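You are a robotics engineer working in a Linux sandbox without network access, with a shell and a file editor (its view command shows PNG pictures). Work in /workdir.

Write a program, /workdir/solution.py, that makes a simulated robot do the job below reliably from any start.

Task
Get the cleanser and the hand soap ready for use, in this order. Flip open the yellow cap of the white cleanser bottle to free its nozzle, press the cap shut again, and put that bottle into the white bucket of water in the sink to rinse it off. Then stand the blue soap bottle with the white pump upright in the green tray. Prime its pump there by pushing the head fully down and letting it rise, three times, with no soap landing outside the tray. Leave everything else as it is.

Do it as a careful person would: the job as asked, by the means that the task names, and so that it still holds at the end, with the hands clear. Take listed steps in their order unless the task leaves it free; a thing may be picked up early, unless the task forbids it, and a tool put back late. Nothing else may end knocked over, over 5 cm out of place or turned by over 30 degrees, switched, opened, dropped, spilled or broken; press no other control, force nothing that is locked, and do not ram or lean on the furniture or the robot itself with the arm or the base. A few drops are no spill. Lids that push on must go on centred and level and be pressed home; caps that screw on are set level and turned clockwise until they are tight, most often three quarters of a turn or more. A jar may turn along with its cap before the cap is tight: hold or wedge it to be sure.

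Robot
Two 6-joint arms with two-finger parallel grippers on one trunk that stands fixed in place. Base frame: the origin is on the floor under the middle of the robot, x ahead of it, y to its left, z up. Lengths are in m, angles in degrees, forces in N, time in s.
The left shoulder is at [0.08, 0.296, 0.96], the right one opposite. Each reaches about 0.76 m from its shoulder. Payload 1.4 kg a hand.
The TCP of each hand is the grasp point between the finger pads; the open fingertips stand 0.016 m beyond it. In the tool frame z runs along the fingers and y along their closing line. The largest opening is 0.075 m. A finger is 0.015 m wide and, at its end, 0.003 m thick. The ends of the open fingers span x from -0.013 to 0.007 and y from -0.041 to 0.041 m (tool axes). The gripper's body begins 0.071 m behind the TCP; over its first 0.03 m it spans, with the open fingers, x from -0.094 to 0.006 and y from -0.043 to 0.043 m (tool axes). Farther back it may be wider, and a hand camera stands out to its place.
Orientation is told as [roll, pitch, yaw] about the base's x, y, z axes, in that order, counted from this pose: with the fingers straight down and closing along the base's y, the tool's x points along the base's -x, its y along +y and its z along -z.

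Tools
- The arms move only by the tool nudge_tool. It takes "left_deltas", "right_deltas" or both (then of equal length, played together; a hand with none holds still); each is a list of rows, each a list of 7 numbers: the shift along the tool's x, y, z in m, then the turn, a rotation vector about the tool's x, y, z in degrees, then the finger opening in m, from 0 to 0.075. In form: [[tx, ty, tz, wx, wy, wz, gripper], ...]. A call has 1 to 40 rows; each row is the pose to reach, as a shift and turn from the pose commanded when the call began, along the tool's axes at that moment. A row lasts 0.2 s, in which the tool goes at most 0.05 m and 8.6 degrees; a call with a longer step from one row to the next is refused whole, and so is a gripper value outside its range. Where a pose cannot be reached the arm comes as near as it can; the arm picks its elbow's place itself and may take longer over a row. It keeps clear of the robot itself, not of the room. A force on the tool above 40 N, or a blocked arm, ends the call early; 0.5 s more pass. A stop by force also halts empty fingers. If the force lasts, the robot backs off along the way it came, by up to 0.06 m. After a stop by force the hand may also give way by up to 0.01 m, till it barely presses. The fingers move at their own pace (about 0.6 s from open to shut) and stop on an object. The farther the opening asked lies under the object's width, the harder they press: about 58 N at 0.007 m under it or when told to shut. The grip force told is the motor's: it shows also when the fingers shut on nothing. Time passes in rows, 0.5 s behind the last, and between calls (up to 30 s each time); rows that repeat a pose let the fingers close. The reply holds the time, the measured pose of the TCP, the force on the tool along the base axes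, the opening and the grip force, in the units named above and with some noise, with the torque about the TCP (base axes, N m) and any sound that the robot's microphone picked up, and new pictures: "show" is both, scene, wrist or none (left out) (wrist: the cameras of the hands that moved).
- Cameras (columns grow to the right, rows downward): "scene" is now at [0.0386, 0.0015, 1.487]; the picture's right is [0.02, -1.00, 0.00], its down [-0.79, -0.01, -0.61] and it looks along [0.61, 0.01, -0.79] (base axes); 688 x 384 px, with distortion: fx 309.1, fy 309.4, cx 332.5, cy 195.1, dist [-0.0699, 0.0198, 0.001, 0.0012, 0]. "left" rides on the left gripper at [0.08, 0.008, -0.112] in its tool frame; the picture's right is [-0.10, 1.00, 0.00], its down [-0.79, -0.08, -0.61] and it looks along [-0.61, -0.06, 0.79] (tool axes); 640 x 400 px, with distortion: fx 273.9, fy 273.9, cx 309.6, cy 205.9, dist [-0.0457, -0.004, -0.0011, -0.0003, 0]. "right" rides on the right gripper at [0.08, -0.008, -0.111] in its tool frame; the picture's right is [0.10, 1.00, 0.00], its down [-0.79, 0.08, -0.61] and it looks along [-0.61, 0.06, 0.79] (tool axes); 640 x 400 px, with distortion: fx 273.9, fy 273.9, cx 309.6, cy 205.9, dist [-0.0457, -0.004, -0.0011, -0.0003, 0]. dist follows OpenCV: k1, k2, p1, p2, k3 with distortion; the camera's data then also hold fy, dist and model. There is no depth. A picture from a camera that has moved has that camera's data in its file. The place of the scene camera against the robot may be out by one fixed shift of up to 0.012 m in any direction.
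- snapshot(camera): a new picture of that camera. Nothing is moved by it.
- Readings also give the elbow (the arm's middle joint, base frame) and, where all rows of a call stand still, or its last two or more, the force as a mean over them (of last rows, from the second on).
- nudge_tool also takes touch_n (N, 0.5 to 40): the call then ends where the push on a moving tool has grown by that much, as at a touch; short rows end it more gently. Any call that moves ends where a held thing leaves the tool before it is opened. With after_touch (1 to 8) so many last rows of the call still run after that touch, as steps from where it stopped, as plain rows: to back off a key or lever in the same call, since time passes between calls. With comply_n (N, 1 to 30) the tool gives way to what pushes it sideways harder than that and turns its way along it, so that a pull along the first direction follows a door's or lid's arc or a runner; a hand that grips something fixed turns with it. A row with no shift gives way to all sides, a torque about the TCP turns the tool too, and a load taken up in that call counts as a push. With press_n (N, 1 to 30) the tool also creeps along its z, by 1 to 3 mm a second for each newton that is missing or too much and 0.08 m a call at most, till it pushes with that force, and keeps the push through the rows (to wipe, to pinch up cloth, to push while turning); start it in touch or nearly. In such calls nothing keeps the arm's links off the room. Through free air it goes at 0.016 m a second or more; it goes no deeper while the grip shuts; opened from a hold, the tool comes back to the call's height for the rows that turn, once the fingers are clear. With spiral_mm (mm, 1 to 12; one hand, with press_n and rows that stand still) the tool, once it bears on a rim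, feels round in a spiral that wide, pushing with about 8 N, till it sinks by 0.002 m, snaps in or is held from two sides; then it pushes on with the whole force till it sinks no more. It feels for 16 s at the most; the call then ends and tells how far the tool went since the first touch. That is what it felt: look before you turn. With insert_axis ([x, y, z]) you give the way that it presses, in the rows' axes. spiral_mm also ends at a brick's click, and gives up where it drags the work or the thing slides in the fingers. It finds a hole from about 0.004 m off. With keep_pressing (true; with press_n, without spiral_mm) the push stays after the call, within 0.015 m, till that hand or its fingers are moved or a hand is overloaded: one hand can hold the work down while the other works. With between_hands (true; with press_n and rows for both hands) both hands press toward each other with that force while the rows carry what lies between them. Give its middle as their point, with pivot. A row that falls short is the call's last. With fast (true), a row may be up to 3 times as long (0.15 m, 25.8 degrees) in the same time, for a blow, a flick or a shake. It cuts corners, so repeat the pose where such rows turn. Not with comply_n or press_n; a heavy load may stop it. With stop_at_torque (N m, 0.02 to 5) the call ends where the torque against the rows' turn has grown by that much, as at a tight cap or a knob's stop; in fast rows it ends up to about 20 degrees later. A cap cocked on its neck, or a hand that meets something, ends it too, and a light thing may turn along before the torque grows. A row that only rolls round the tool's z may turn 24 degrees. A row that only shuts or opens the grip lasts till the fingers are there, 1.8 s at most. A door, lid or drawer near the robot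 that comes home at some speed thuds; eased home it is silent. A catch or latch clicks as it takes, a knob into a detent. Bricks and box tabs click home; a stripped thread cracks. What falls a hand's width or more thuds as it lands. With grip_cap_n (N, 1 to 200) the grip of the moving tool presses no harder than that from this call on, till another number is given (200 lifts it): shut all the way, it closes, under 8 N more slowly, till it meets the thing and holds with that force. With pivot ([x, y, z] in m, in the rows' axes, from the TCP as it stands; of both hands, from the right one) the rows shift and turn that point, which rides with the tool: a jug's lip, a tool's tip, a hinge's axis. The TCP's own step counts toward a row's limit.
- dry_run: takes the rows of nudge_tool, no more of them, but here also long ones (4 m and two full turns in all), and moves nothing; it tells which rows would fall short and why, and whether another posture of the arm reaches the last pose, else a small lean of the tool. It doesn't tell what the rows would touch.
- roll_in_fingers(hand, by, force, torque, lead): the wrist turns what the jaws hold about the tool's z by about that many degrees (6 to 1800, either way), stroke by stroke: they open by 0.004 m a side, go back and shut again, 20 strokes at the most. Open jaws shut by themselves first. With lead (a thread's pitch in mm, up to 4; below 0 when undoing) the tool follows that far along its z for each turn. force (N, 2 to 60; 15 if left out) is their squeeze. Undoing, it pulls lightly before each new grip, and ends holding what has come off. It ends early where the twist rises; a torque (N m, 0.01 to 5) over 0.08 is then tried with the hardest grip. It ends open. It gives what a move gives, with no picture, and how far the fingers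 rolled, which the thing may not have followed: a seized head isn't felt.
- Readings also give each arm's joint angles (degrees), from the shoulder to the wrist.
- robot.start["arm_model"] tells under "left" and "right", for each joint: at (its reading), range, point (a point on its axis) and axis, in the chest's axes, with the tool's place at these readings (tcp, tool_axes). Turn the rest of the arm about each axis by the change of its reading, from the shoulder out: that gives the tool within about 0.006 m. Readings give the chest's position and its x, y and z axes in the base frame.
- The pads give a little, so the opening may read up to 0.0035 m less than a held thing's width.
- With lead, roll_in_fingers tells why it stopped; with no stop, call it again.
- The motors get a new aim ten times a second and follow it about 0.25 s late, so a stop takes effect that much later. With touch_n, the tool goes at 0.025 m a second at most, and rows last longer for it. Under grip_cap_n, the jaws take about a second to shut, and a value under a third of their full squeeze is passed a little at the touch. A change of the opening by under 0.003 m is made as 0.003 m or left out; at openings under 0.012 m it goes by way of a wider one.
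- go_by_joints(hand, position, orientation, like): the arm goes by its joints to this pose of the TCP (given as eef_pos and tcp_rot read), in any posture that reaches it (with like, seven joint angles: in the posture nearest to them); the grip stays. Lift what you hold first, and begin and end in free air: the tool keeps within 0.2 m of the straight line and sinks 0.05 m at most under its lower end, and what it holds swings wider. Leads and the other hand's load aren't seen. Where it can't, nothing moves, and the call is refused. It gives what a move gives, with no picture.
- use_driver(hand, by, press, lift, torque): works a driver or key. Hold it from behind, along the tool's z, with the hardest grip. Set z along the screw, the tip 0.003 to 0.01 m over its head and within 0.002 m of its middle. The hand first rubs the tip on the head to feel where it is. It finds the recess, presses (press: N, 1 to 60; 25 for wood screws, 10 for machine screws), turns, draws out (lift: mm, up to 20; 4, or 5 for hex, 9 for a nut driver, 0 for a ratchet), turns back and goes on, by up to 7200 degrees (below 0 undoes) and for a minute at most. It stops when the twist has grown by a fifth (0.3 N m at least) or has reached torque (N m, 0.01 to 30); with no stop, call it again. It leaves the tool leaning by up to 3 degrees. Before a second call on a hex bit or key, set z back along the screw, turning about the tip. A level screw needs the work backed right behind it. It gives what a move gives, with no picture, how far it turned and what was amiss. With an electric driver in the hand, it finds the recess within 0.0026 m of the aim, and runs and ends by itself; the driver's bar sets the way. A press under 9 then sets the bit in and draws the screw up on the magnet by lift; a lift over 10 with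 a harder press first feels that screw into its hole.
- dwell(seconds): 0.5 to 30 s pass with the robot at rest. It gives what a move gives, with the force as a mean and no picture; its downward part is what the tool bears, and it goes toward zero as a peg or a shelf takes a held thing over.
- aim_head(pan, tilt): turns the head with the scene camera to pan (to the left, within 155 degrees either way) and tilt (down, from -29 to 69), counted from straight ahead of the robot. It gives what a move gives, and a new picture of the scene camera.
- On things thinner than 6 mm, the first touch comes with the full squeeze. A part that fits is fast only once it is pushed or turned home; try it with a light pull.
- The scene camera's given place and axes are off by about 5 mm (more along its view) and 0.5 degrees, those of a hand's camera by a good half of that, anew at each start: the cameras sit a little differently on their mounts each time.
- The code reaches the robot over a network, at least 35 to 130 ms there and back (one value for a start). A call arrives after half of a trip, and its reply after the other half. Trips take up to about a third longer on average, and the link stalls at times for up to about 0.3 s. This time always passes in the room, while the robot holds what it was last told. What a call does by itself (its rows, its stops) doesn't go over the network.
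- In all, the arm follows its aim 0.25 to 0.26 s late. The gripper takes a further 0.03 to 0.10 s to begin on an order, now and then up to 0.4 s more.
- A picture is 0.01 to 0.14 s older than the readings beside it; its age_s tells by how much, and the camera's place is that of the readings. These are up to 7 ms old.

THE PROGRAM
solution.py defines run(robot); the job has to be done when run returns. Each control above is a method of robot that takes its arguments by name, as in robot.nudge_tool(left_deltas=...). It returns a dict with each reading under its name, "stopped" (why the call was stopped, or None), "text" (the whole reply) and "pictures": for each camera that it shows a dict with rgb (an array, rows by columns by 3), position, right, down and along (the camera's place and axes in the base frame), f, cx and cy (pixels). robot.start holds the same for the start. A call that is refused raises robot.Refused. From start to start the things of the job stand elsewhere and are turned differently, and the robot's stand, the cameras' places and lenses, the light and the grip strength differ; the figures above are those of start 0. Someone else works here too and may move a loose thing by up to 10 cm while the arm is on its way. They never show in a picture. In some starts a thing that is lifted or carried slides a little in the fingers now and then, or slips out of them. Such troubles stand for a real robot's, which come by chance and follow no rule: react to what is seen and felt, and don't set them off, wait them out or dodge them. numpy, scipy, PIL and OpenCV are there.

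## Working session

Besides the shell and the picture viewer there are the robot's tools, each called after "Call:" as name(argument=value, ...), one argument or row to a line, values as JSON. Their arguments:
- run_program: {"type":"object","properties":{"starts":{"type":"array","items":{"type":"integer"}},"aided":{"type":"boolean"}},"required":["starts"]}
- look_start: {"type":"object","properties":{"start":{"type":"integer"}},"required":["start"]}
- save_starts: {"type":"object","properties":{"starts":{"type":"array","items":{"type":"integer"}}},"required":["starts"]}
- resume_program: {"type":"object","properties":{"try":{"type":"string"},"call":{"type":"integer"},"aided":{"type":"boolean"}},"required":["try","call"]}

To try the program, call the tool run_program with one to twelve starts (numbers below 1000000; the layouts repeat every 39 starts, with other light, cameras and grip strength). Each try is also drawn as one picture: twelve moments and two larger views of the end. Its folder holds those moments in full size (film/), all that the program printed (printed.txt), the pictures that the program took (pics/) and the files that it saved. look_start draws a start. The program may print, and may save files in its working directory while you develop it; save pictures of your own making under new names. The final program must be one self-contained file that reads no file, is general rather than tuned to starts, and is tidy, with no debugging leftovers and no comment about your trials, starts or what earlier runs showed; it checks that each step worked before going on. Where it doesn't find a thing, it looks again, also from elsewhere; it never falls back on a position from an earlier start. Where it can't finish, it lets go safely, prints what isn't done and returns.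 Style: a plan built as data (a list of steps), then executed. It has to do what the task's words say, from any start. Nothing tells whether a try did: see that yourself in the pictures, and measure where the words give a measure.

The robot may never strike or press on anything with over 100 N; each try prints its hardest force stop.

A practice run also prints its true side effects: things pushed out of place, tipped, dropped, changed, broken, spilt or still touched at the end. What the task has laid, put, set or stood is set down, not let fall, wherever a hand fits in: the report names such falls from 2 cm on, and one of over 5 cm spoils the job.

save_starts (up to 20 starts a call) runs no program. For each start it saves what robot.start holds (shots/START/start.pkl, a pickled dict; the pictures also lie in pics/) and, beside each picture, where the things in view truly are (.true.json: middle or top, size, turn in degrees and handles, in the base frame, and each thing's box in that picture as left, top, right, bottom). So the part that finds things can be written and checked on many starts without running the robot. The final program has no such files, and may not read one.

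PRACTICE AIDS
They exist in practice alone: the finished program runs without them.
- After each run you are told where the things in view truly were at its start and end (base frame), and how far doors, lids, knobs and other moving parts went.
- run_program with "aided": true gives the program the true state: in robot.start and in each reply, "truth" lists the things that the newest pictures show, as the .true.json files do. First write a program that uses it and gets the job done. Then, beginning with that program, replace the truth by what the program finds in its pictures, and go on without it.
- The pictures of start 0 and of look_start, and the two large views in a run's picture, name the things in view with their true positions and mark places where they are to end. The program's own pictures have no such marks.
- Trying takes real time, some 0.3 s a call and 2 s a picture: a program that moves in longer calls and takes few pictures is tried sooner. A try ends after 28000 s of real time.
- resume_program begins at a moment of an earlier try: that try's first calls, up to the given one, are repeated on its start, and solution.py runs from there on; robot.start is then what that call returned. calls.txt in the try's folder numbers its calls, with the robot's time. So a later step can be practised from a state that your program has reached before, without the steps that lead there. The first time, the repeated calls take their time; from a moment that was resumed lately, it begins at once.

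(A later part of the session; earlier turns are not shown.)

```bash
cd /workdir && cat src/b_see.py
```

```text
# ------------------------------------------------------------------ seeing

def camera_frame(picture):
    axes = np.array([picture["right"], picture["down"], picture["along"]], float).T
    return pose(picture["position"], Rotation.from_matrix(axes).as_matrix())


class View:
    """A white-balanced picture with its camera."""

    def __init__(self, picture):
        rgb = np.asarray(picture["rgb"], np.float32)
        grey = rgb.mean(2)
        bright = (grey >= np.median(grey)) & (rgb.max(2) < 250)
        self.rgb = rgb / np.median(rgb[bright] / grey[bright][:, None], 0) if bright.any() else rgb
        self.grey = self.rgb.mean(2)
        self.frame, self.focal = camera_frame(picture), picture["f"]
        self.matrix = np.array([[self.focal, 0, picture["cx"]], [0, picture.get("fy", self.focal), picture["cy"]],
                                [0, 0, 1]])
        self.lens = np.array(picture.get("dist", np.zeros(5)), float)
        self.joints, self.hidden = None, np.zeros(grey.shape, bool)   # the arm's posture, and what it covers

    @property
    def place(self):
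        return self.frame[:3, 3]

    def project(self, points):
        local = apply(inverse(self.frame), points)
        x, y = np.moveaxis(np.clip(local[..., :2] / np.maximum(local[..., 2:], 1e-3), -1.6, 1.6), -1, 0)
        (k1, k2, p1, p2, k3), r2 = self.lens, x * x + y * y
        scale = 1 + r2 * (k1 + r2 * (k2 + r2 * k3)) + 2 * (p1 * y + p2 * x)
        bent = np.stack([x * scale + p2 * r2, y * scale + p1 * r2], -1)
        return bent * self.matrix.diagonal()[:2] + self.matrix[:2, 2]

    def sights(self, pixels):
        """Directions through pixels in the camera's own axes, at unit depth."""
        flat = cv2.undistortPoints(np.array(pixels, float).reshape(-1, 1, 2), self.matrix, self.lens)
        return np.c_[flat.reshape(-1, 2), np.ones(len(flat))]

    def on_level(self, pixels, height):
        rays = self.sights(pixels) @ self.frame[:3, :3].T
        return self.place + rays * ((height - self.place[2]) / np.minimum(rays[:, 2:], -1e-3))

    def sample(self, image, points):
        """The image's values where the points are seen; 0 outside the picture."""
        return ndi.map_coordinates(image, np.moveaxis(self.project(points), -1, 0)[::-1], order=1)

    def shadow(self, *bodies):
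        """The pixels that convex bodies cover."""
        mask = np.zeros(self.grey.shape, np.uint8)
        for points in bodies:
            cv2.fillConvexPoly(mask, cv2.convexHull(np.round(16 * self.project(points)).astype(np.int32)), 1, shift=4)
        return mask > 0

    def colour(self, name):
        smooth = cv2.GaussianBlur(self.rgb, (0, 0), 0.8)
        (r, g, b), top = np.moveaxis(smooth, 2, 0), smooth.max(2)
        if name == "yellow":
            return (np.minimum(r, g) - b > 0.3 * top + 4) & (r > 0.9 * g)
        if name == "blue":
            return (b - r > 0.2 * top + 3) & (b - g > 0.08 * top) & (g > r)
        if name == "crimson":
            return (r - g > 0.3 * top + 3) & (b > 0.9 * g)
        if name == "soap":
            return self.colour("blue") | self.colour("crimson")
        if name == "deep green":
            return g - np.maximum(r, b) > 0.33 * top + 2
        return (g - r > 0.1 * top + 2) & (g > b - 2) & (g - b < 0.3 * top)

    @cached_property
    def edges(self):
        """Each pixel's edge as a complex number: its clearness, at twice the angle of its normal."""
        smooth = cv2.GaussianBlur(self.rgb, (0, 0), 0.8)
        slope = (cv2.Sobel(smooth, -1, 1, 0) + 1j * cv2.Sobel(smooth, -1, 0, 1)) / 8
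        doubled = (slope ** 2).mean(2)
        return doubled / (abs(doubled) + 3 * np.sqrt(abs(doubled)) + 0.3) * ~ndi.binary_dilation(self.hidden, iterations=3)


def blobs(mask, least):
    """The mask's patches of at least so many pixels, largest first."""
    labels, _ = ndi.label(ndi.binary_closing(mask, iterations=2))
    areas = np.bincount(labels.ravel())[1:]
    return [labels == i + 1 for i in np.argsort(-areas) if areas[i] >= least]


def pixels_of(mask):
    return np.argwhere(mask)[:, ::-1].astype(float)


def locate(views, colour, height, near=(0.62, -0.2), reach=0.32):
    """The place at a height where most of the views show a colour, or None."""
    steps = np.arange(-reach, reach, 0.003)
    grid = np.stack(np.meshgrid(near[0] + steps, near[1] + steps, [height]), -1)[:, :, 0]
    votes = ndi.gaussian_filter(np.mean([view.sample(1.0 * view.colour(colour), grid) for view in views], 0), 4)
    return grid.reshape(-1, 3)[votes.argmax()] if votes.max() > 0.3 else None


def ring(radius, height=0.0, count=48):
    angles = np.arange(count) * 2 * np.pi / count
    return np.c_[radius * np.cos(angles), radius * np.sin(angles), np.full(count, height)]


def outline(view, patch):
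    """Sights to the edge of a yellow patch, finer than a pixel, except where a finger hides it."""
    contour = max(cv2.findContours(patch.astype(np.uint8), cv2.RETR_EXTERNAL, cv2.CHAIN_APPROX_NONE)[0], key=len)
    spots = contour[::1 + len(contour) // 150, 0]
    slopes = [cv2.Sobel(cv2.GaussianBlur(patch.astype(np.float32), (0, 0), 1.5), -1, k, 1 - k) for k in (1, 0)]
    outward = np.array([-unit([slope[y, x] for slope in slopes]) for x, y in spots])
    grid = np.moveaxis(spots[:, None] + outward[:, None] * np.arange(-3, 4.1, 0.25)[:, None], -1, 0)[::-1]
    yellowness = ndi.map_coordinates(view.rgb[..., :2].min(2) - view.rgb[..., 2], grid, order=1)
    low, high = yellowness[:, -6:].mean(1), yellowness[:, :6].mean(1)
    shares = np.clip(2 * (yellowness - low[:, None]) / np.maximum(high - low, 1)[:, None] - 0.5, 0, 1)
    edge = spots + outward * (0.25 * shares.sum(1, keepdims=True) - 2.85)
    hidden = ndi.map_coordinates(view.hidden.astype(float), grid[:, :, -4], order=1, cval=1) > 0.3
    return view.sights(edge)[(high - low > 8) & ~hidden, :2]


# ---------------------------------------------------------------- cleanser

LEDGE, CLEANSER_HEIGHT, CAP_RADIUS, LID_RANGE = 0.828, 0.215, 0.020, 150.0
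# The cap's frame lies in the middle of its top, with x towards the lid's tab.
HINGE = np.array([-0.020, 0.0, -0.008])
CAP_FOOT = ring(CAP_RADIUS, -0.023)
CAP_BASE = np.vstack([ring(CAP_RADIUS, -0.010), CAP_FOOT])
LID = np.vstack([ring(CAP_RADIUS - 0.001), ring(CAP_RADIUS, -0.001), ring(CAP_RADIUS, -0.010)])
TAB = np.array(list(product((0.017, 0.0235), (-0.007, 0.007), (-0.0085, -0.0065))))
SPOKES = ring(1, count=120)[:, :2].T


def lid_swing(cap, angle):
    """The motion, in the base frame, that takes the shut lid to an angle."""
    return turned(np.eye(4), -angle * cap[:3, 1], apply(cap, HINGE))


def beyond_hull(view, edge, points):
    """Pixels by which sights lie outside the outline of a convex body."""
    local = apply(inverse(view.frame), points)
    return view.focal * (edge @ SPOKES - (local[:, :2] / local[:, 2:] @ SPOKES).max(0)).max(1)


def cap_misfit(view, edge, cap, angle=0.0, lid_parts=(LID,)):
    """Pixels by which sights miss the cap's outline; from below, the neck hides its underside."""
    lid = lid_swing(cap, angle) @ cap
    bodies = [apply(cap, CAP_BASE)] + [apply(lid, part) for part in lid_parts]
    misfit = np.min([beyond_hull(view, edge, body) for body in bodies], 0)
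    if apply(inverse(cap), view.place)[2] < CAP_FOOT[0, 2]:
        misfit = np.maximum(misfit, -beyond_hull(view, edge, apply(cap, CAP_FOOT)))
    return misfit


def see_cap(view, axes=np.eye(3)):
    """The top of the shut cap in a hand camera's view and its edge, or (None, None)."""
    found = [(0.0006, None, None)]
    for patch in blobs(view.colour("yellow"), 200)[:4]:
        edge = outline(view, patch)
        if len(edge) >= 25:
            start = apply(view.frame, np.r_[edge.mean(0), 1] * 0.034 * view.focal / np.sqrt(patch.sum())) + 0.011 * UP
            fit = least_squares(lambda mm: cap_misfit(view, edge, pose(start + mm / 1000, axes)), np.zeros(3),
                                loss="soft_l1", f_scale=0.3, x_scale=10, max_nfev=40)
            top = start + fit.x / 1000
            found.append((np.percentile(abs(fit.fun), 65) * np.linalg.norm(top - view.place) / view.focal, top, edge))
    return min(found, key=lambda entry: entry[0])[1:]


def label_points():
    """Yellow places of the labels and their outward normals: a field under the tab, a frame behind."""
    spokes = ring(1, count=160)
    rim = spokes / (abs(spokes / [0.023, 0.040, 1]) ** 2.8).sum(1, keepdims=True) ** (1 / 2.8)
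    depths = np.arange(0.080, 0.14, 0.002)
    points = np.vstack([rim - depth * UP for depth in depths])
    normals = np.tile(np.cross(np.roll(rim, -1, 0) - np.roll(rim, 1, 0), UP), (len(depths), 1))
    x, y, depth = points[:, 0], abs(points[:, 1]), -points[:, 2]
    yellow = np.where(x > 0, y < 0.0365, (y < 0.032) & (depth > 0.096) & ((depth < 0.108) | (y > 0.028)))
    return points[yellow], normals[yellow]


def see_tab(views, top):
    """The bearing of the lid's tab, which lies over the bottle's front label."""
    (points, normals), bearings, scores = label_points(), np.arange(0, 360, 2), np.zeros(180)
    for view in views:
        yellow = view.colour("yellow") - 0.35
        for k, angle in enumerate(bearings):
            cap = pose(top, turn([0, 0, angle]))
            facing = np.maximum(normals @ unit(apply(inverse(cap), view.place)), 0)
            scores[k] += facing @ view.sample(yellow, apply(cap, points))
    return float(bearings[ndi.gaussian_filter1d(scores, 1.5, mode="wrap").argmax()])


def see_lid(view, cap):
    """The cap's pose, looked for near a known one, and its lid's angle; or None."""
    patches = blobs(view.colour("yellow"), 60)
    spot, size = view.project(apply(cap, HINGE)), 0.042 * view.focal / np.linalg.norm(cap[:3, 3] - view.place)
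    edges = [outline(view, patch) for patch in patches if np.linalg.norm(pixels_of(patch).mean(0) - spot) < size]
    edge = np.vstack(edges + [np.zeros((0, 2))])
    if len(edge) < 30:
        return None

    def misfit(x):
        return np.r_[cap_misfit(view, edge, shifted(cap, x[:3] / 1000), x[3], (LID, TAB)), x[:3] / 20]

    fit = min((least_squares(misfit, [0, 0, 0, angle], loss="soft_l1", f_scale=0.4, x_scale=5, max_nfev=30)
               for angle in (1, 35, 70, 105, 140)), key=lambda f: f.cost)
    return (shifted(cap, fit.x[:3] / 1000), fit.x[3]) if np.median(abs(fit.fun)) < 1.2 else None


# -------------------------------------------------------------------- soap

SOAP_HEIGHT, STROKE = 0.157, 0.009


def lathed(*profile):
    """A round body from pairs of depth and radius in millimetres."""
    return np.vstack([ring(radius, -depth, 32) for depth, radius in profile]) / 1000


def soap_section(depth, scale=1.0):
    """The soap bottle's oval, which lies a little askew to the nozzle."""
    return ring(scale, -depth) * [0.020, 0.033, 1] @ turn([0, 0, 19])


# The pump's frame lies in the middle of its risen head's top, with x along the nozzle.
PUMP_HEAD = lathed((0, 3), (0.5, 5.5), (2, 8.7), (4, 10.3), (6.5, 10.8), (9, 10.2), (11.3, 8))
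PUMP_NECK = [lathed((10, 6.1), (26, 6.1)), lathed((25, 8.4), (32, 9.4)), lathed((30.5, 9.5), (34, 13.3), (52.8, 13.3))]
NOZZLE = np.vstack([ring(0.0029, 0.0275, 12)[:, ::-1] - 0.008 * UP, ring(0.0052, 0.008, 12)[:, ::-1] * [1, 1.4, 1] - 0.006 * UP])
SOAP_BODY = np.vstack([soap_section(0.088), soap_section(SOAP_HEIGHT)])
SOAP_STRIPE = np.vstack([soap_section(depth)[17:32] for depth in (0.089, 0.093, 0.097)])


def silhouette(view, frame, bodies):
    """Pixels along the joint outline of convex bodies, and the edges to be expected there."""
    hulls = [cv2.convexHull(view.project(apply(frame, body)).astype(np.float32))[:, 0] @ [1, 1j] for body in bodies]
    sides = [np.roll(hull, -1) - hull + 1e-9 for hull in hulls]
    spots, normals = [], []
    for hull, side in zip(hulls, sides):
        ends = np.cumsum(abs(side))
        run = np.arange(0, ends[-1], 1.5)
        k = np.searchsorted(ends, run)
        along = side[k] / abs(side[k])
        spots.append(hull[k] + side[k] - along * (ends[k] - run))
        normals.append(1j * along)
    spots, normals = np.concatenate(spots), np.concatenate(normals)
    inside = np.any([((spots[:, None] - hull) * abs(side) / side).imag.min(1) > 0.3 for hull, side in zip(hulls, sides)], 0)
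    return spots[~inside], normals[~inside] ** 2


def edge_match(view, spots, expected):
    """From -1 to 1: how well the picture's edges at the pixels agree with those expected."""
    return (ndi.map_coordinates(view.edges, [spots.imag, spots.real], order=1) / expected).real.mean(-1)


def outline_match(views, frame, bodies):
    return np.mean([edge_match(view, *silhouette(view, frame, bodies)) for view in views])


def pump_matches(view, pump, reach):
    """How well the pump matches at each shift in pixels from where it is expected."""
    size = 6 + int(reach * view.focal / np.linalg.norm(pump[:3, 3] - view.place))
    steps = np.arange(-size, size + 1)
    spots, expected = silhouette(view, pump, [PUMP_HEAD, *PUMP_NECK])
    return edge_match(view, (steps + 1j * steps[:, None])[..., None] + spots, expected), size


def see_pump(views, guess, reach=0.025):
    """The pump's pose near a guess and where each view alone puts it, or None."""
    middle = apply(guess, [0, 0, -0.03])
    steps = np.arange(-reach, reach, 0.001)
    shifts = np.array(list(product(steps, steps, np.arange(-0.006, 0.0061, 0.001))))
    tables, scores = [pump_matches(view, guess, reach) for view in views], -30 * (shifts ** 2).sum(1)
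    cells = [(view.project(middle + shifts) - view.project(middle) + size)[:, ::-1] for view, (_, size) in zip(views, tables)]
    for (table, _), cell in zip(tables, cells):
        scores += ndi.map_coordinates(ndi.maximum_filter(table, 5) + 0.3 * table, cell.T, order=1) / len(views)
    normal, pull, sightings = 0.02 * np.eye(3), np.zeros(3), []
    for view, (table, size), cell in zip(views, tables, cells):
        around = cell[scores.argmax()] + np.array(list(product(np.arange(-4, 4.1, 0.25), repeat=2)))
        matches = ndi.map_coordinates(table, around.T)
        PX.match.append(round(matches.max(), 2))  # DEV
        if matches.max() > 0.24:
            ray = unit(view.frame[:3, :3] @ view.sights(view.project(middle) + around[matches.argmax(), ::-1] - size)[0])
            across = np.eye(3) - np.outer(ray, ray)
            normal, pull = normal + across, pull + across @ (view.place - middle)
            sightings.append((view, guess[:3, 3] + across @ (view.place - middle)))
    return (shifted(guess, np.linalg.solve(normal, pull)), sightings) if 2 * len(sightings) > len(views) else None


def see_nozzle(sightings):
    """The nozzle's bearing, from its outline and the label's crimson stripe on the opposite side."""
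    bearings, scores = np.arange(0, 360, 4), np.zeros(90)
    for view, top in sightings:
        stripe = 1.0 * view.colour("crimson") - view.colour("blue")
        for k, angle in enumerate(bearings):
            pump = pose(top, turn([0, 0, angle]))
            facing = (SOAP_STRIPE[:, :2] * [2, 1]) @ apply(inverse(pump), view.place)[:2] > 0
            scores[k] += (outline_match([view], pump, [PUMP_HEAD, NOZZLE]) + outline_match([view], pump, [SOAP_BODY])
                          + 0.3 * (facing * view.sample(stripe, apply(pump, SOAP_STRIPE))).mean())
    return float(bearings[ndi.gaussian_filter1d(scores, 1, mode="wrap").argmax()])


def see_held_soap(view, pump, heading):
    """The pump's pose once the bottle has leant sideways or slid in the fingers."""
    def posed(lean, slide, aside=0.0):
        leant = turned(pump, lean * toward(heading), apply(pump, [0, 0, -0.043]))
        return shifted(leant @ pose(-slide * UP), aside * toward(heading + 90))

    def cost(*how):
        frame = posed(*how)
        filled = view.sample(soap, apply(frame, soap_section(0.094, 0.85))).mean()
        return -outline_match([view], frame, [PUMP_HEAD, *PUMP_NECK, SOAP_BODY]) - 0.5 * filled + 0.001 * abs(how[0])

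    soap = ndi.gaussian_filter(1.0 * view.colour("soap"), 2)
    start = min(product(np.arange(-24, 25, 2), np.arange(-0.004, 0.03, 0.002), [0]), key=lambda how: cost(*how))
    return posed(*descend(cost, np.array(start), [1, 0.001, 0.001])[0])


def see_stroke(view, pump):
    """How far the pump's head stands below its risen place, or None where no pump is seen."""
    shifts = np.array(list(product(np.arange(-16, 16.1, 0.5), repeat=2))) @ [1, 1j]
    best = []
    for depth in np.arange(0, STROKE + 0.0011, 0.0005):
        spots, expected = silhouette(view, pump, [PUMP_HEAD - depth * UP, PUMP_NECK[0] - depth * UP, *PUMP_NECK[1:]])
        best.append((edge_match(view, shifts[:, None] + spots[::2], expected[::2]).max(), depth))
    match, depth = max(best)
    PX.match.append(round(match, 2))  # DEV
    return depth if match > 0.22 else None


# ---------------------------------------------------- bucket, tray and counter

BUCKET_FLOOR, BUCKET_RIM, SINK_RIM = 0.625, 0.880, 0.925


def handle_line():
    """The middle line of the bucket's handle, which rests on the bucket's +x end."""
    corners = np.array([[0.005, 0.147], [0.098, 0.143], [0.175, 0.078], [0.175, 0.0]])
    half = np.vstack([np.linspace(a, b, 8, endpoint=False) for a, b in zip(corners, corners[1:])])
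    line = np.vstack([half, corners[-1], half * [1, -1]])
    return np.c_[line, 0.867 + 0.137 * line[:, 0]]


HANDLE = handle_line()


def descend(cost, start, steps):
    """The nearest minimum of a rough cost, and its value."""
    corners = np.vstack([np.zeros(len(steps)), np.eye(len(steps))])
    fit = minimize(lambda x: cost(*(start + x * steps)), corners[0], method="Nelder-Mead",
                   options={"initial_simplex": corners, "xatol": 0.03, "fatol": np.inf})
    return start + fit.x * steps, fit.fun


def upright(x, y, yaw, z=0.0):
    return pose([x, y, z], turn([0, 0, yaw]))


def see_bucket(scene, hand_views=()):
    """The bucket's pose, from its green handle, or None."""
    def depth_in_green(view):
        green = view.colour("deep green")
        depth = ndi.distance_transform_edt(green) - ndi.distance_transform_edt(~green)
        return ndi.gaussian_filter(np.clip(depth + 3, 0, 14), 1)

    def cost(x, y, yaw):
        return -sum(view.sample(depth, apply(upright(x, y, yaw), HANDLE)).mean() for view, depth in depths)

    patches = [scene.on_level(pixels_of(patch), BUCKET_RIM) for patch in blobs(scene.colour("deep green"), 120)]
    patches = [spots for spots in patches if np.linalg.norm(spots.mean(0)[:2] - [0.65, 0.0]) < 0.35]
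    if not patches:
        return None
    depths = [(scene, depth_in_green(scene))]
    starts = [np.r_[(patches[0].mean(0) - turn([0, 0, yaw]) @ HANDLE.mean(0))[:2], yaw] for yaw in range(0, 360, 20)]
    best, value = min((descend(cost, start, [0.02, 0.02, 8]) for start in starts), key=lambda fit: fit[1])
    if value > -3:
        return None
    depths += [(view, depth_in_green(view)) for view in hand_views]
    return upright(*descend(cost, best, [0.005, 0.005, 2])[0])


def tray_outline(half_x, half_y, height):
    corner = ring(0.018, height, 24) + [1e-6, 1e-6, 0]
    return corner + np.sign(corner) * [half_x - 0.018, half_y - 0.018, 0]


TRAY_FLOOR, TRAY_RIM, TRAY_HALF = 0.918, 0.954, np.array([0.100, 0.075])
TRAY = np.vstack([tray_outline(*TRAY_HALF, TRAY_RIM), tray_outline(*TRAY_HALF - 0.004, TRAY_FLOOR - 0.003)])


def see_tray(scene):
    """The green tray's pose, or None."""
    def cost(x, y, yaw):
        cover = scene.shadow(apply(upright(x, y, yaw), TRAY))
        return (2 * (green & ~cover).sum() + (cover & ~green & ~hidden).sum()) / max((cover & ~hidden).sum(), 1)

    hidden = scene.hidden | ndi.binary_dilation(scene.colour("soap"), iterations=3)
    pale = ndi.binary_opening(scene.colour("pale green") & ~ndi.binary_dilation(scene.colour("deep green")), iterations=2)
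    for green in blobs(pale, 400)[:3]:
        x, y, _ = scene.on_level(pixels_of(green), TRAY_RIM - 0.015).mean(0)
        best, value = min((descend(cost, np.array([x, y, yaw]), [0.015, 0.015, 12]) for yaw in (0, 45, 90, -45)),
                          key=lambda fit: fit[1])
        if value < 0.4:
            return upright(*best)
    return None


def see_counter_edge(scene):
    """How far ahead the counter begins: where the dark cabinet gives way to its pale top."""
    ahead = np.arange(0.2, 0.6, 0.002)
    grid = np.stack(np.meshgrid(ahead, np.linspace(-0.1, 0.1, 21), [0.875], indexing="ij"), -1)[:, :, 0]
    shade = np.log(np.median(scene.sample(scene.grey, grid), 1) + 10)
    return float(ahead[ndi.gaussian_filter1d(shade, 4, order=1, mode="nearest").argmax()])


# ------------------------------------------------------------- calibration

def matched_sights(views):
    """Room features that two views share: the views' numbers and the directions in each."""
    sift, matcher, features, pairs = cv2.SIFT_create(1500, contrastThreshold=0.012), cv2.BFMatcher(), [], []
    for view in views:
        room = (~ndi.binary_dilation(view.hidden, iterations=10)).astype(np.uint8)
        spots, looks = sift.detectAndCompute(np.clip(view.grey, 0, 255).astype(np.uint8), room)
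        features.append((view.sights([spot.pt for spot in spots]), looks))
    for i, j in combinations(range(len(views)), 2):
        found = [(m.queryIdx, m.trainIdx) for m, n in matcher.knnMatch(features[i][1], features[j][1], k=2)
                 if m.distance < 0.75 * n.distance]
        if len(found) >= 15:
            a, b = (features[k][0][index] for k, index in zip((i, j), np.transpose(found)))
            agree = cv2.findEssentialMat(a[:, :2], b[:, :2], np.eye(3), cv2.RANSAC, 0.999, 0.003)[1]
            if np.count_nonzero(agree) >= 12:
                pairs += [(i, j, a[k], b[k]) for k in np.flatnonzero(agree)[::1 + np.count_nonzero(agree) // 80]]
    if len(pairs) < 100:
        raise Failed("the hand camera sees too little of the room")
    return map(np.array, zip(*pairs))


def fit_hand(side, views, mount):
    """The joints' offsets and the camera's mount that make the views agree with each other."""
    first, second, a, b = matched_sights(views)
    caps = [(k, apply(inverse(view.frame), top)) for k, view in enumerate(views)
            for top in [see_cap(view)[0]] if top is not None]
    usual = np.r_[0, 0.8, -0.8, 2, 0, 0, np.zeros(6 + 6 * len(views))]
    spread = np.r_[0.01, 0.7, 0.7, 2, 2, 2, [0.003] * 3, [0.25] * 3, ([0.0007] * 3 + [0.1] * 3) * len(views)]

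    def unpack(scaled):
        offsets, *nudges = (usual + spread * scaled).reshape(-1, 6)
        seat, *play = [pose(nudge[:3], turn(nudge[3:])) for nudge in nudges]
        frames = [chain(side, view.joints + offsets)[0] @ mount @ seat @ p for view, p in zip(views, play)]
        return offsets, mount @ seat, np.array(frames)

    def misfit(scaled, leeway):
        frames = unpack(scaled)[2]
        u, v = (np.einsum("nij,nj->ni", frames[k, :3, :3], sight) for k, sight in ((first, a), (second, b)))
        step = frames[first, :3, 3] - frames[second, :3, 3]
        across_u, across_v = np.cross(step, u), np.cross(step, v)
        apart = views[0].focal * (across_u * v).sum(1) / np.sqrt((across_u ** 2 + across_v ** 2).sum(1))
        heights = np.array([apply(frames[k], top)[2] - LEDGE - CLEANSER_HEIGHT for k, top in caps])
        return np.r_[leeway * np.arctan(np.r_[apart / 0.4, heights / 0.002] / leeway), scaled]

    scaled = np.zeros(len(usual))
    for leeway in (10, 1.5):
        scaled = least_squares(misfit, scaled, args=(leeway,), max_nfev=10, ftol=1e-4).x
    return unpack(scaled)
```

```bash
cd /workdir && cat src/d_room.py src/f_plan.py dev/proxy.py
```

```text
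# ------------------------------------------------------------ keeping clear

@lru_cache
def hand_balls(opening):
    """Balls (x, y, z, radius) that fill the hand: fingers, rails, motors, camera and its stalk."""
    y = opening / 2
    finger = np.array([(0, y + .002, .010, .007), (-.004, y + .004, -.010, .011), (-.007, y + .010, -.030, .014),
                       (-.008, y + .018, -.048, .015), (-.04, y + .017, -.045, .017), (-.078, y + .017, -.05, .017),
                       (-.008, .035, -.066, .015), (-.008, .012, -.066, .015), (-.08, .03, -.066, .015)])
    rest = [(-.044, 0, z, .032) for z in (-.09, -.11, -.13, -.16)] + [(-.12, 0, -.15, .035)]
    rest += [(x, 0, -.118, .006) for x in np.arange(-.01, .07, .015)] + [(.085, -.008, -.119, .018)]
    return np.vstack([finger, finger * [1, -1, 1, 1], rest])


def placed(frame, balls):
    return np.c_[apply(frame, balls[:, :3]), balls[:, 3]]


def arm_balls(tool, hand):
    _, (_, _, elbow, wrist, knuckle, _), _ = chain("right", joints_for("right", tool))
    forearm = np.c_[np.linspace(wrist, elbow, 5), np.full(5, 0.04)]
    return np.vstack([placed(tool, hand), np.r_[knuckle, 0.05], forearm])


def beyond_box(points, half_x, half_y, corner):
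    """Level distance outside a rounded rectangle; negative inside."""
    x, y = abs(points[:, 0]) - half_x + corner, abs(points[:, 1]) - half_y + corner
    return np.hypot(np.maximum(x, 0), np.maximum(y, 0)) + np.minimum(np.maximum(x, y), 0) - corner


def clear_of(balls, beside, top):
    """Least gap between balls and an upright body, given their level distances from it."""
    above = balls[:, 2] - top
    outside = np.hypot(np.maximum(beside, 0), np.maximum(above, 0))
    return (outside + np.minimum(np.maximum(beside, above), 0) - balls[:, 3]).min()


def beyond_bucket_wall(local):
    rise = np.clip((local[:, 2] - BUCKET_FLOOR) / (BUCKET_RIM - BUCKET_FLOOR), 0, 1)
    return beyond_box(local, 0.140 + 0.037 * rise, 0.095 + 0.022 * rise, 0.075 + 0.02 * rise)


def clear_of_bucket(balls, bucket):
    local = placed(inverse(bucket), balls)
    to_handle = np.linalg.norm(local[:, None, :3] - HANDLE, axis=2).min(1) - local[:, 3] - 0.012
    return min(clear_of(local, abs(beyond_bucket_wall(local) - 0.005) - 0.005, BUCKET_RIM), to_handle.min())


def shortfall(value, wanted):
    return max(0.0, 1 - value / wanted) ** 2


def reach_cost(tool):
    joints = joints_for("right", tool)
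    return 10 * (shortfall(joint_margin("right", tool), 7) + shortfall(joints[2], 16))


def trailing(tool, exerted):
    """How far the hand stays behind its command under a load."""
    joints = joints_for("right", tool)
    return gap(chain("right", joints + give("right", joints, *exerted))[0], chain("right", joints)[0])[0]


def search(cost, low, high, tries=400, best=3):
    """The cheapest point of a box, and its cost."""
    low, high = np.array(low, float), np.array(high, float)

    def scaled(share):
        return cost(*(low + share * (high - low)))

    starts = sorted(np.random.default_rng(0).random((tries, len(low))), key=scaled)[:best]
    fits = [minimize(scaled, start, method="SLSQP", bounds=[(0, 1)] * len(low), options={"maxiter": 40, "eps": 1e-4})
            for start in starts]
    fit = min(fits, key=lambda f: f.fun)
    return low + fit.x * (high - low), fit.fun


class Room:
    """Where things were last seen."""

    def __init__(self):
        self.sink_front = self.sink_side = None
        self.bucket = self.tray = self.cap = self.pump = None

    def clearance(self, balls, bottles=True):
        x, y = balls[:, 0] - self.sink_front, balls[:, 1] - self.sink_side
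        gaps = [clear_of(balls, np.minimum(x, y), SINK_RIM), clear_of(balls, np.maximum(0.10 - x, y + 0.22), 1.11)]
        if self.bucket is not None:
            gaps.append(clear_of_bucket(balls, self.bucket))
        if self.tray is not None:
            gaps.append(clear_of(balls, beyond_box(placed(inverse(self.tray), balls), *TRAY_HALF, 0.018), TRAY_RIM))
        for top in (self.cap, self.pump) if bottles else ():
            if top is not None:
                beside = np.linalg.norm(balls[:, :2] - top[:2, 3], axis=1)
                gaps += [clear_of(balls, beside - 0.024, top[2, 3]), clear_of(balls, beside - 0.04, top[2, 3] - 0.045)]
        return min(gaps)

    def hand_clearance(self, tool, opening=OPEN, bottles=True):
        return self.clearance(arm_balls(tool, hand_balls(opening)), bottles)

    def allows(self, tools, opening=OPEN):
        return all(reach_cost(tool) < 0.5 and self.hand_clearance(tool, opening, False) > 0.008 for tool in tools)

    def way(self, start, end):
        """Poses that lead the empty hand by its joints from one pose to another, clear of everything."""
        ends = np.array([joints_for("right", start), joints_for("right", end)])
        tight = [(tool, self.hand_clearance(tool) - 0.003) for tool in (start, end)]

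        def free(joints):
            tool = chain("right", joints)[0]
            wanted = min(0.025, *(least + 0.15 * gap(tool, there)[0] for there, least in tight))
            return self.hand_clearance(tool) >= wanted

        chance = np.random.default_rng(0)
        for scatter in np.linspace(0, 1, 600):
            vias = np.linspace(*ends, 4)[1:3] + (scatter > 0) * (4 + 25 * scatter) * chance.normal(size=(2, 6))
            vias = np.clip(vias, JOINT_LOW + 5, JOINT_HIGH - 5)
            knots = [ends[0], *vias, ends[1]]
            steps = (j for a, b in zip(knots, knots[1:]) for j in np.linspace(a, b, 3 + int(abs(a - b).max() / 3)))
            if all(map(free, vias)) and all(map(free, steps)):
                return [chain("right", via)[0] for via in vias] + [end]
        raise Failed("no free way for the hand")



# ---------------------------------------------------------------- the plan

# Each step: what it achieves, how it is done, and how things are found anew before it is tried again.
PLAN = [
    ("find the cleanser, the bucket and the tray", Job.survey, None),
    ("flip the cleanser's cap open", Job.open_cap, Job.find_cleanser),
    ("press the cap shut", Job.shut_cap, partial(Job.find_cleanser, shut=False)),
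    ("put the cleanser into the bucket", Job.rinse, Job.find_bucket),
    ("find the soap", Job.find_soap, None),
    ("stand the soap in the tray", Job.stand_soap, Job.find_soap),
    *((f"pump stroke {number} of 3", Job.prime, partial(Job.find_soap, floor=TRAY_FLOOR)) for number in (1, 2, 3)),
    ("take the hands clear", Job.clear_hands, None),
]
TRIES = 3
TRIES = 2  # DEV


def attempt(job, *actions):
    """Run the actions; tells what went wrong, or None."""
    try:
        for action in filter(None, actions):
            action(job)
    except (Failed, job.rig.robot.Refused) as trouble:
        return trouble
    return None


def run(robot):
    job = Job(robot)
    for index, (aim, action, find_anew) in enumerate(PLAN):
        for earlier_tries in range(TRIES):
            trouble = attempt(job, find_anew if earlier_tries else None, action)
            if trouble is None:
                break
            print(f"Could not {aim}: {trouble}")
            attempt(job, Job.let_go)
        else:
            print("Not done: " + "; ".join(step[0] for step in PLAN[index:]))
            return
    print("All steps are done.")

import pickle as _pk, traceback as _tb, sys as _sys, builtins as _bi, time as _tm
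np.set_printoptions(precision=4,suppress=True,linewidth=200)
_dev=open('dev.txt','w')
def print(*a):
    _bi.print(*a,file=_dev,flush=True)
    if VERBOSE or str(a[0]).startswith(('Could','Not done','All steps','  !!','MOVED')): _bi.print(*a)
def _safe(f):
    def g(*a,**k):
        try: return f(*a,**k)
        except (KeyError,AttributeError): print('  ',f.__name__,a[0].n,*[x for x in a[1:] if isinstance(x,(str,float,int))],[float(m) for m in a[0].match]); a[0].match=[]
    return g
class Proxy:
    def __init__(s,robot):
        s._r=robot; s.start=robot.start; s.Refused=robot.Refused; s.log=[]; s.calls=[]; s.last=robot.start; s.T={}; s.n=0; s.tag=''; s.match=[]; s.D=np.zeros(3); s.job=None
        s.note(robot.start)
    def note(s,r):
        for t in r.get('truth') or []:
            o=s.T.get(t['name'],{})
            if 'centre' in o and 'centre' in t and t['name'] in('bucket','peg tray','cream cleanser','hand soap bottle') and np.linalg.norm(np.subtract(o['centre'],t['centre']))>.012 and abs(o['centre'][2]-t['centre'][2])<.004 and s.last['right_grasp_force']<5: print('MOVED',s.n,s.last['time_s'],t['name'],o['centre'],o['yaw'],t['centre'],t['yaw'])
            s.T[t['name']]={**o,**t}
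    def __getattr__(s,name):
        def f(**kw):
            r=getattr(s._r,name)(**kw); s.n+=1
            if 'time_s' in r:
                s.last={k:v for k,v in r.items() if k!='pictures'}; s.calls.append((s.n,name,kw,s.last))
                if r['stopped']: print('  !!',s.n,r['stopped'][:170])
                if r.get('heard'): print('  ~~',s.n,r['heard'])
            s.note(r)
            for c,p in (r.get('pictures') or {}).items(): s.log.append(dict(tag=f'{s.n} {s.tag}',n=s.n,cam=c,pic=p,truth=r.get('truth'),state={k:v for k,v in s.last.items() if k!='pictures'}))
            return r
        return f
    def m(s): r=[float(x) for x in s.match]; s.match=[]; return r
    @_safe
    def tell(s,*a):
        l=s.T['cream cleanser flip lid'];c=s.T['cream cleanser']
        print('  T',s.n,'lid',l['now'],c['centre'],c['yaw'],c['tilt'],*a)
    @_safe
    def survey(s,j):
        _pk.dump((j.arm.offsets,j.arm.mount,j.arm.told_mount,s.D,j.scene_shift),open('cal.pkl','wb'))
        r=j.room; c=np.array(s.T['cream cleanser flip lid']['centre'])+[0,0,.005]; s.D=D=r.cap[:3,3]-c
        e=lambda F,n,p:None if F is None else (((F[:2,3]-D[:2]-s.T[n]['centre'][:2])*1e3).round().tolist(),round(wrap(bearing(F[:3,0])-s.T[n]['yaw'],p),1))
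        print('off',j.arm.offsets.round(1),'mount',((j.arm.mount-j.arm.told_mount)[:3,3]*1e3).round(1),'D',(D*1e3).round(1),'tab',round(wrap(bearing(r.cap[:3,0])+90-s.T['cream cleanser']['yaw'])),'bucket',e(r.bucket,'bucket',360),'tray',e(r.tray,'peg tray',180),'front',round(r.sink_front-D[0],3))
        _pk.dump((j.arm.offsets,j.arm.mount,j.arm.told_mount,D,j.scene_shift),open('cal.pkl','wb'))
    def hand(s,a,*x): s.tell(*x,'at %s err %s F %.1f lag %.3f w %.4f'%(a.pose[:3,3].round(3),((a.pose-a.goal)[:3,3]*1e3).round(1),a.bears(),gap(a.command,a.read_pose)[0],a.width),s.T.get('bucket',{}).get('centre'))
    def ptrue(s): return np.array(s.T['hand soap pump']['handles'][0])+s.D
    @_safe
    def soap(s,j,*x):
        P=j.room.pump; b=s.T['hand soap bottle']; print('  S',s.n,*x,'err',((P[:3,3]-s.ptrue())*1e3).round(1),'nozzle',round(wrap(bearing(P[:3,0])-b['yaw']-199)),b['centre'],b['tilt'],s.m())
    @_safe
    def held(s,j,P):
        b=s.T['hand soap bottle']; ax=unit(s.ptrue()-s.D-b['centre'])
        print('  H',s.n,'err',((P[:3,3]-s.ptrue())*1e3).round(1),'axis true',np.degrees(ax[:2]).round(),'seen',np.degrees(P[:2,2]).round(),'nozzle',round(wrap(bearing(P[:3,0])-b['yaw']-199)),b['foot_top_z'],j.arm.width)
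    @_safe
    def tray(s,j): F=j.room.tray; t=s.T['peg tray']; print('  tray',s.n,((F[:2,3]-s.D[:2]-t['centre'][:2])*1e3).round(),round(wrap(bearing(F[:3,0])-t['yaw'],180)))
    def press(s,j,how,pushed,e0):
        a=j.arm; e=inverse(pose(j.room.pump[:3,3],turn([0,0,how[0]])))@a.pose
        print('  P',s.n,np.round(how),'seen',pushed,'true',s.T.get('hand soap pump',{}).get('now'),s.T.get('hand soap bottle',{}).get('tilt'),(apply(e0,FINGERTIP)*1e3).round(1),(apply(e,FINGERTIP)*1e3).round(1),'lag %.3f'%gap(a.command,a.read_pose)[0],s.m())
_run=run
VERBOSE='main' in globals()
def run(robot):
    global PX
    PX=Proxy(robot)
    try: globals().get('main',_run)(PX)
    except Exception: _tb.print_exc(file=_sys.stdout)
    finally:
        print('cpu',round(_tm.process_time()))
        _pk.dump(PX.log,open('log.pkl','wb')); _pk.dump(PX.calls,open('calls.pkl','wb'))
```

```bash
cd /workdir && sed -n 1,250p src/e_job.py
```

```text
# ----------------------------------------------------------------- the job

# Joint angles at which the hand camera overlooks the sink from well above it.
OVERLOOKS = [(-22, -100, 76, 66, 42, -50), (-5, -120, 100, 55, 20, 20), (8, -105, 80, 74, 8, -35),
             (35, -92, 72, 76, -8, 5), (38, -78, 54, 64, -40, 58), (30, -50, 28, 54, -10, -20),
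             (16, -72, 44, 58, 2, 5)]
ASIDE = pose([0.30, -0.47, 1.10], aimed(-10, 50))
CLEANSER_WEIGHT, SOAP_WEIGHT = 7.0, 2.4
CLEANSER = np.array([(0, y, z, 0.024) for y, z in product((-0.017, 0.017), (-0.2, -0.16, -0.12, -0.08))])
LID_DIP, LID_SHUT, LID_OPEN = 16, 6, 125


def natural_heading(place):
    return bearing(place - ARM_BASE["right"])


def backed(tool, distance):
    return tool @ pose([0, 0, -distance])


def tip_at(place, axes):
    return pose(place - axes @ FINGERTIP, axes)


def needed(thing, name):
    if thing is None:
        raise Failed(f"{name} is not seen")
    return thing


class Job:
    def __init__(self, robot):
        self.rig, self.room = Rig(robot), Room()
        self.arm = self.rig.right
        self.scene_shift = np.zeros(3)
        self.trail, self.weight = [], 0.0   # the way that a held thing has come, and its weight
        self.pump_force = 18.0

    # Moving about

    def go(self, target):
        self.arm.move(*self.room.way(self.arm.goal, target), speed=0.18, by_joints=True)

    def withdraw(self, distance):
        self.arm.move(shifted(self.arm.goal, -distance * toward(bearing(self.arm.goal[:3, 2]))))

    def take(self, grip, width, weight):
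        self.arm.move(grip, speed=0.06)
        self.arm.settle()
        if abs(self.arm.grip(0) - width) > 0.008:
            raise Failed("the fingers missed the bottle")
        self.trail, self.weight = [grip], weight

    def lift(self, *way):
        arm = self.arm
        self.rig.play({arm: arm.route(exert=load(self.weight * UP)) + arm.route(*way)})
        self.trail += way
        PX.hand(arm, 'lifted')  # DEV
        if arm.bears() < 0.5 * self.weight:
            raise Failed("the bottle did not come along")

    def set_down(self, *way, rows):
        """Carry the held thing along a way, then let its support take its weight."""
        arm = self.arm
        self.trail += way
        self.rig.play({arm: arm.route(*way, speed=0.3, rows=rows) + arm.route(exert=load(-0.5 * UP), rows=6)})
        PX.hand(arm, 'down')  # DEV

    def release(self, opening=OPEN):
        """Open by degrees, so that a leaning bottle comes upright between the fingers."""
        self.arm.grip(min(self.arm.width + 0.012, opening))
        self.arm.grip(opening)
        self.trail = []

    def let_go(self):
        """Put back whatever is held and take the hand clear."""
        arm = self.arm
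        if self.trail:
            reached = int(np.argmin([gap(tool, arm.pose)[0] for tool in self.trail]))
            if arm.width > 0.01:
                self.rig.play({arm: arm.route(exert=load(self.weight * UP)) + arm.route(*self.trail[reached::-1], speed=0.14)
                               + arm.route(exert=load(), rows=5)})
                self.release()
            elif reached:
                arm.move(*self.trail[reached:0:-1])
            self.trail = []
        arm.move(exert=load(), speed=0.05)
        if self.room.sink_front is not None:
            arm.grip(min(arm.width + 0.014, OPEN))
            if self.room.hand_clearance(arm.goal) < 0.015:
                arm.move(backed(arm.goal, 0.045))
            arm.opening = OPEN
            self.go(ASIDE)
            arm.park(ASIDE)

    # Looking

    def look_from_head(self):
        view = View(self.rig.call("aim_head", pan=-12, tilt=48)["pictures"]["scene"])
        view.frame = shifted(view.frame, self.scene_shift)
        balls = arm_balls(self.arm.pose, hand_balls(self.arm.opening))
        corners = balls[:, None, :3] + balls[:, None, 3:] * np.array(list(product((-1, 1), repeat=3)))
        view.hidden = view.shadow(*corners, corners[-5:].reshape(-1, 3))
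        return view

    def overlook(self):
        """A view from the head with the hand aside, and the hand camera's views from above."""
        scene, views = self.look_from_head(), []
        for joints in OVERLOOKS:
            self.arm.move(chain("right", joints)[0], speed=0.2, by_joints=True)
            views.append(self.arm.look())
        return scene, views

    def look_around(self, top, swings):
        """Views of a bottle's top from close by and from several sides, as steep as the arm allows."""
        views = []
        for heading in natural_heading(top) + np.array(swings):
            tools = (pose(top + 0.04 * UP - (0.04 + 0.005 * k) * toward(heading), aimed(heading, 56 - 2.5 * k))
                     for k in range(18))
            tool = next((t for t in tools if reach_cost(t) == 0 and self.room.hand_clearance(t) > 0.02), None)
            if tool is not None:
                self.go(tool)
                views.append(self.arm.look())
        return views

    def survey(self):
        arm, room, rig = self.arm, self.room, self.rig
        rig.play({a: a.route(shifted(a.pose, max(1.07 - a.pose[2, 3], 0) * UP)) for a in (rig.left, rig.right)})
        rig.left.park(pose([0.22, 0.36, 1.07], aimed(15, 70)))
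        arm.park(ASIDE)
        scene, views = self.overlook()
        arm.calibrate(views)
        level = LEDGE + CLEANSER_HEIGHT - 0.011
        middle = needed(locate(views, "yellow", level), "the cleanser")
        from_head = locate([scene], "yellow", level, middle, 0.04)
        if from_head is not None:
            self.scene_shift, scene.frame = self.scene_shift + middle - from_head, shifted(scene.frame, middle - from_head)
        room.sink_front, room.sink_side = see_counter_edge(scene) + 0.08, middle[1] - 0.042
        room.bucket, room.tray = see_bucket(scene, views), see_tray(scene)
        room.cap = pose(middle + 0.011 * UP)
        close = self.look_around(room.cap[:3, 3], (45, -40, 0))
        arm.calibrate(views + close)
        room.bucket = see_bucket(scene, views + close)
        self.place_cap(close, views)

    def place_cap(self, close, views):
        tops = [top for top, _ in map(see_cap, close) if top is not None]
        if len(tops) < 2 or np.ptp(tops + [self.room.cap[:3, 3]], axis=0).max() > 0.02:
            raise Failed("the views of the cap disagree")
        top = np.mean(tops, 0)
        self.room.cap = pose(top, turn([0, 0, see_tab(views + close, top)]))
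        PX.survey(self)  # DEV

    def find_cleanser(self, shut=True):
        scene, views = self.overlook()
        top = needed(locate([scene, *views], "yellow", LEDGE + CLEANSER_HEIGHT - 0.014), "the cleanser") + 0.014 * UP
        self.room.cap = pose(top, turn([0, 0, see_tab(views, top)]))
        if shut:
            self.place_cap(self.look_around(top, (45, -40, 0)), views)

    # The flip lid

    def hinge_heading(self):
        natural = natural_heading(self.room.cap[:3, 3])
        return natural + wrap(bearing(self.room.cap[:3, 1]) - natural, 180)

    def cap_grip(self, heading, dip):
        return tip_at(apply(self.room.cap, [0.001, 0, -0.028]) + 0.014 * toward(heading), aimed(heading, dip))

    def lid_grip(self, angle):
        """The fingers across the lid, from its tab to its hinge side."""
        cap, axes = self.room.cap, aimed(self.hinge_heading(), LID_DIP)
        middle = apply(cap, [0.002, 0, HINGE[2]])
        return lid_swing(cap, angle) @ turned(pose(middle - 0.006 * axes[:, 0], axes), 6 * cap[:3, 1], middle)

    def lid_fork(self, angle):
        """The fingers on either face of the raised lid."""
        cap, heading = self.room.cap, self.hinge_heading()
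        place = apply(lid_swing(cap, 90) @ cap, [0.004, 0, -0.005]) + 0.007 * toward(heading)
        return lid_swing(cap, angle - 90) @ tip_at(place, aimed(heading, LID_DIP))

    def lid_press(self, angle):
        """The shut fingertips on the lid's top."""
        cap, heading = self.room.cap, self.hinge_heading()
        return tip_at(apply(lid_swing(cap, angle) @ cap, [0.005, 0, 0]) + 0.002 * toward(heading), aimed(heading, 25))

    def lid_angle(self):
        """Look at the lid; the cap's place is corrected too, mostly across the line of sight."""
        view = self.arm.look()
        cap, angle = needed(see_lid(view, self.room.cap), "the cap")
        shift, sight = (cap - self.room.cap)[:3, 3], unit(cap[:3, 3] - view.place)
        PX.tell('seen %.1f' % angle, (shift * 1e3).round(1), 'err', ((self.arm.pose - self.arm.goal)[:3, 3] * 1e3).round(1), self.arm.width)  # DEV
        if np.linalg.norm(shift) > 0.015:
            raise Failed("the cleanser is not where it was")
        self.room.cap = shifted(cap, -0.7 * (shift @ sight) * sight)
        return angle

    def face_cleanser(self):
        """Turn the bottle on the spot where the hand cannot work along its hinge."""
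        room, natural = self.room, natural_heading(self.room.cap[:3, 3])
        askew = self.hinge_heading() - natural
        if abs(askew) < 20 or abs(askew) < 48 and room.allows(
                [self.lid_grip(0), self.lid_grip(70), self.lid_fork(40), self.lid_fork(155)], 0.056):
            return
        grips = [self.cap_grip(natural + share * askew, LID_DIP) for share in np.linspace(0.5, -0.4, 7)]
        self.go(backed(grips[0], 0.06))
        self.lid_angle()
        self.take(grips[0], 2 * CAP_RADIUS, CLEANSER_WEIGHT)
        self.arm.move(exert=load(0.8 * CLEANSER_WEIGHT * UP))
        self.set_down(*grips[1:], rows=16)
        self.release()
        self.withdraw(0.06)
        self.place_cap(self.look_around(room.cap[:3, 3], (-45, 45, 0)), [])

    def fork_lid(self):
        """Slip the fingers over the raised lid; gives its angle."""
        arm = self.arm
        arm.move(backed(self.lid_fork(self.lid_angle()), 0.035))
        angle = self.lid_angle()
        arm.opening = 0.03
        arm.move(self.lid_fork(angle), speed=0.04)
        arm.settle()
        arm.grip(0.015)
        return angle

    def open_cap(self):
        arm = self.arm
        self.face_cleanser()
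        self.go(backed(self.lid_grip(0), 0.05))
        if self.lid_angle() < 45:
            arm.move(self.lid_grip(0))
            angle = self.lid_angle()
            angle = 0 if angle < LID_SHUT else angle
            arm.move(self.lid_grip(angle))
            arm.settle(0.001)
            arm.grip(0)
            arm.move(*map(self.lid_grip, np.linspace(angle, 70, 15)), speed=0.06)
            arm.grip(0.056)
            self.withdraw(0.045)
            if self.lid_angle() < 45:
                raise Failed("the lid did not come up")
        arm.move(*map(self.lid_fork, np.linspace(self.fork_lid(), LID_RANGE + 6, 12)), speed=0.08)
        if self.lid_angle() < LID_OPEN:
            raise Failed("the lid is not wide open")

    def shut_cap(self):
        arm = self.arm
        if arm.opening == OPEN:
```

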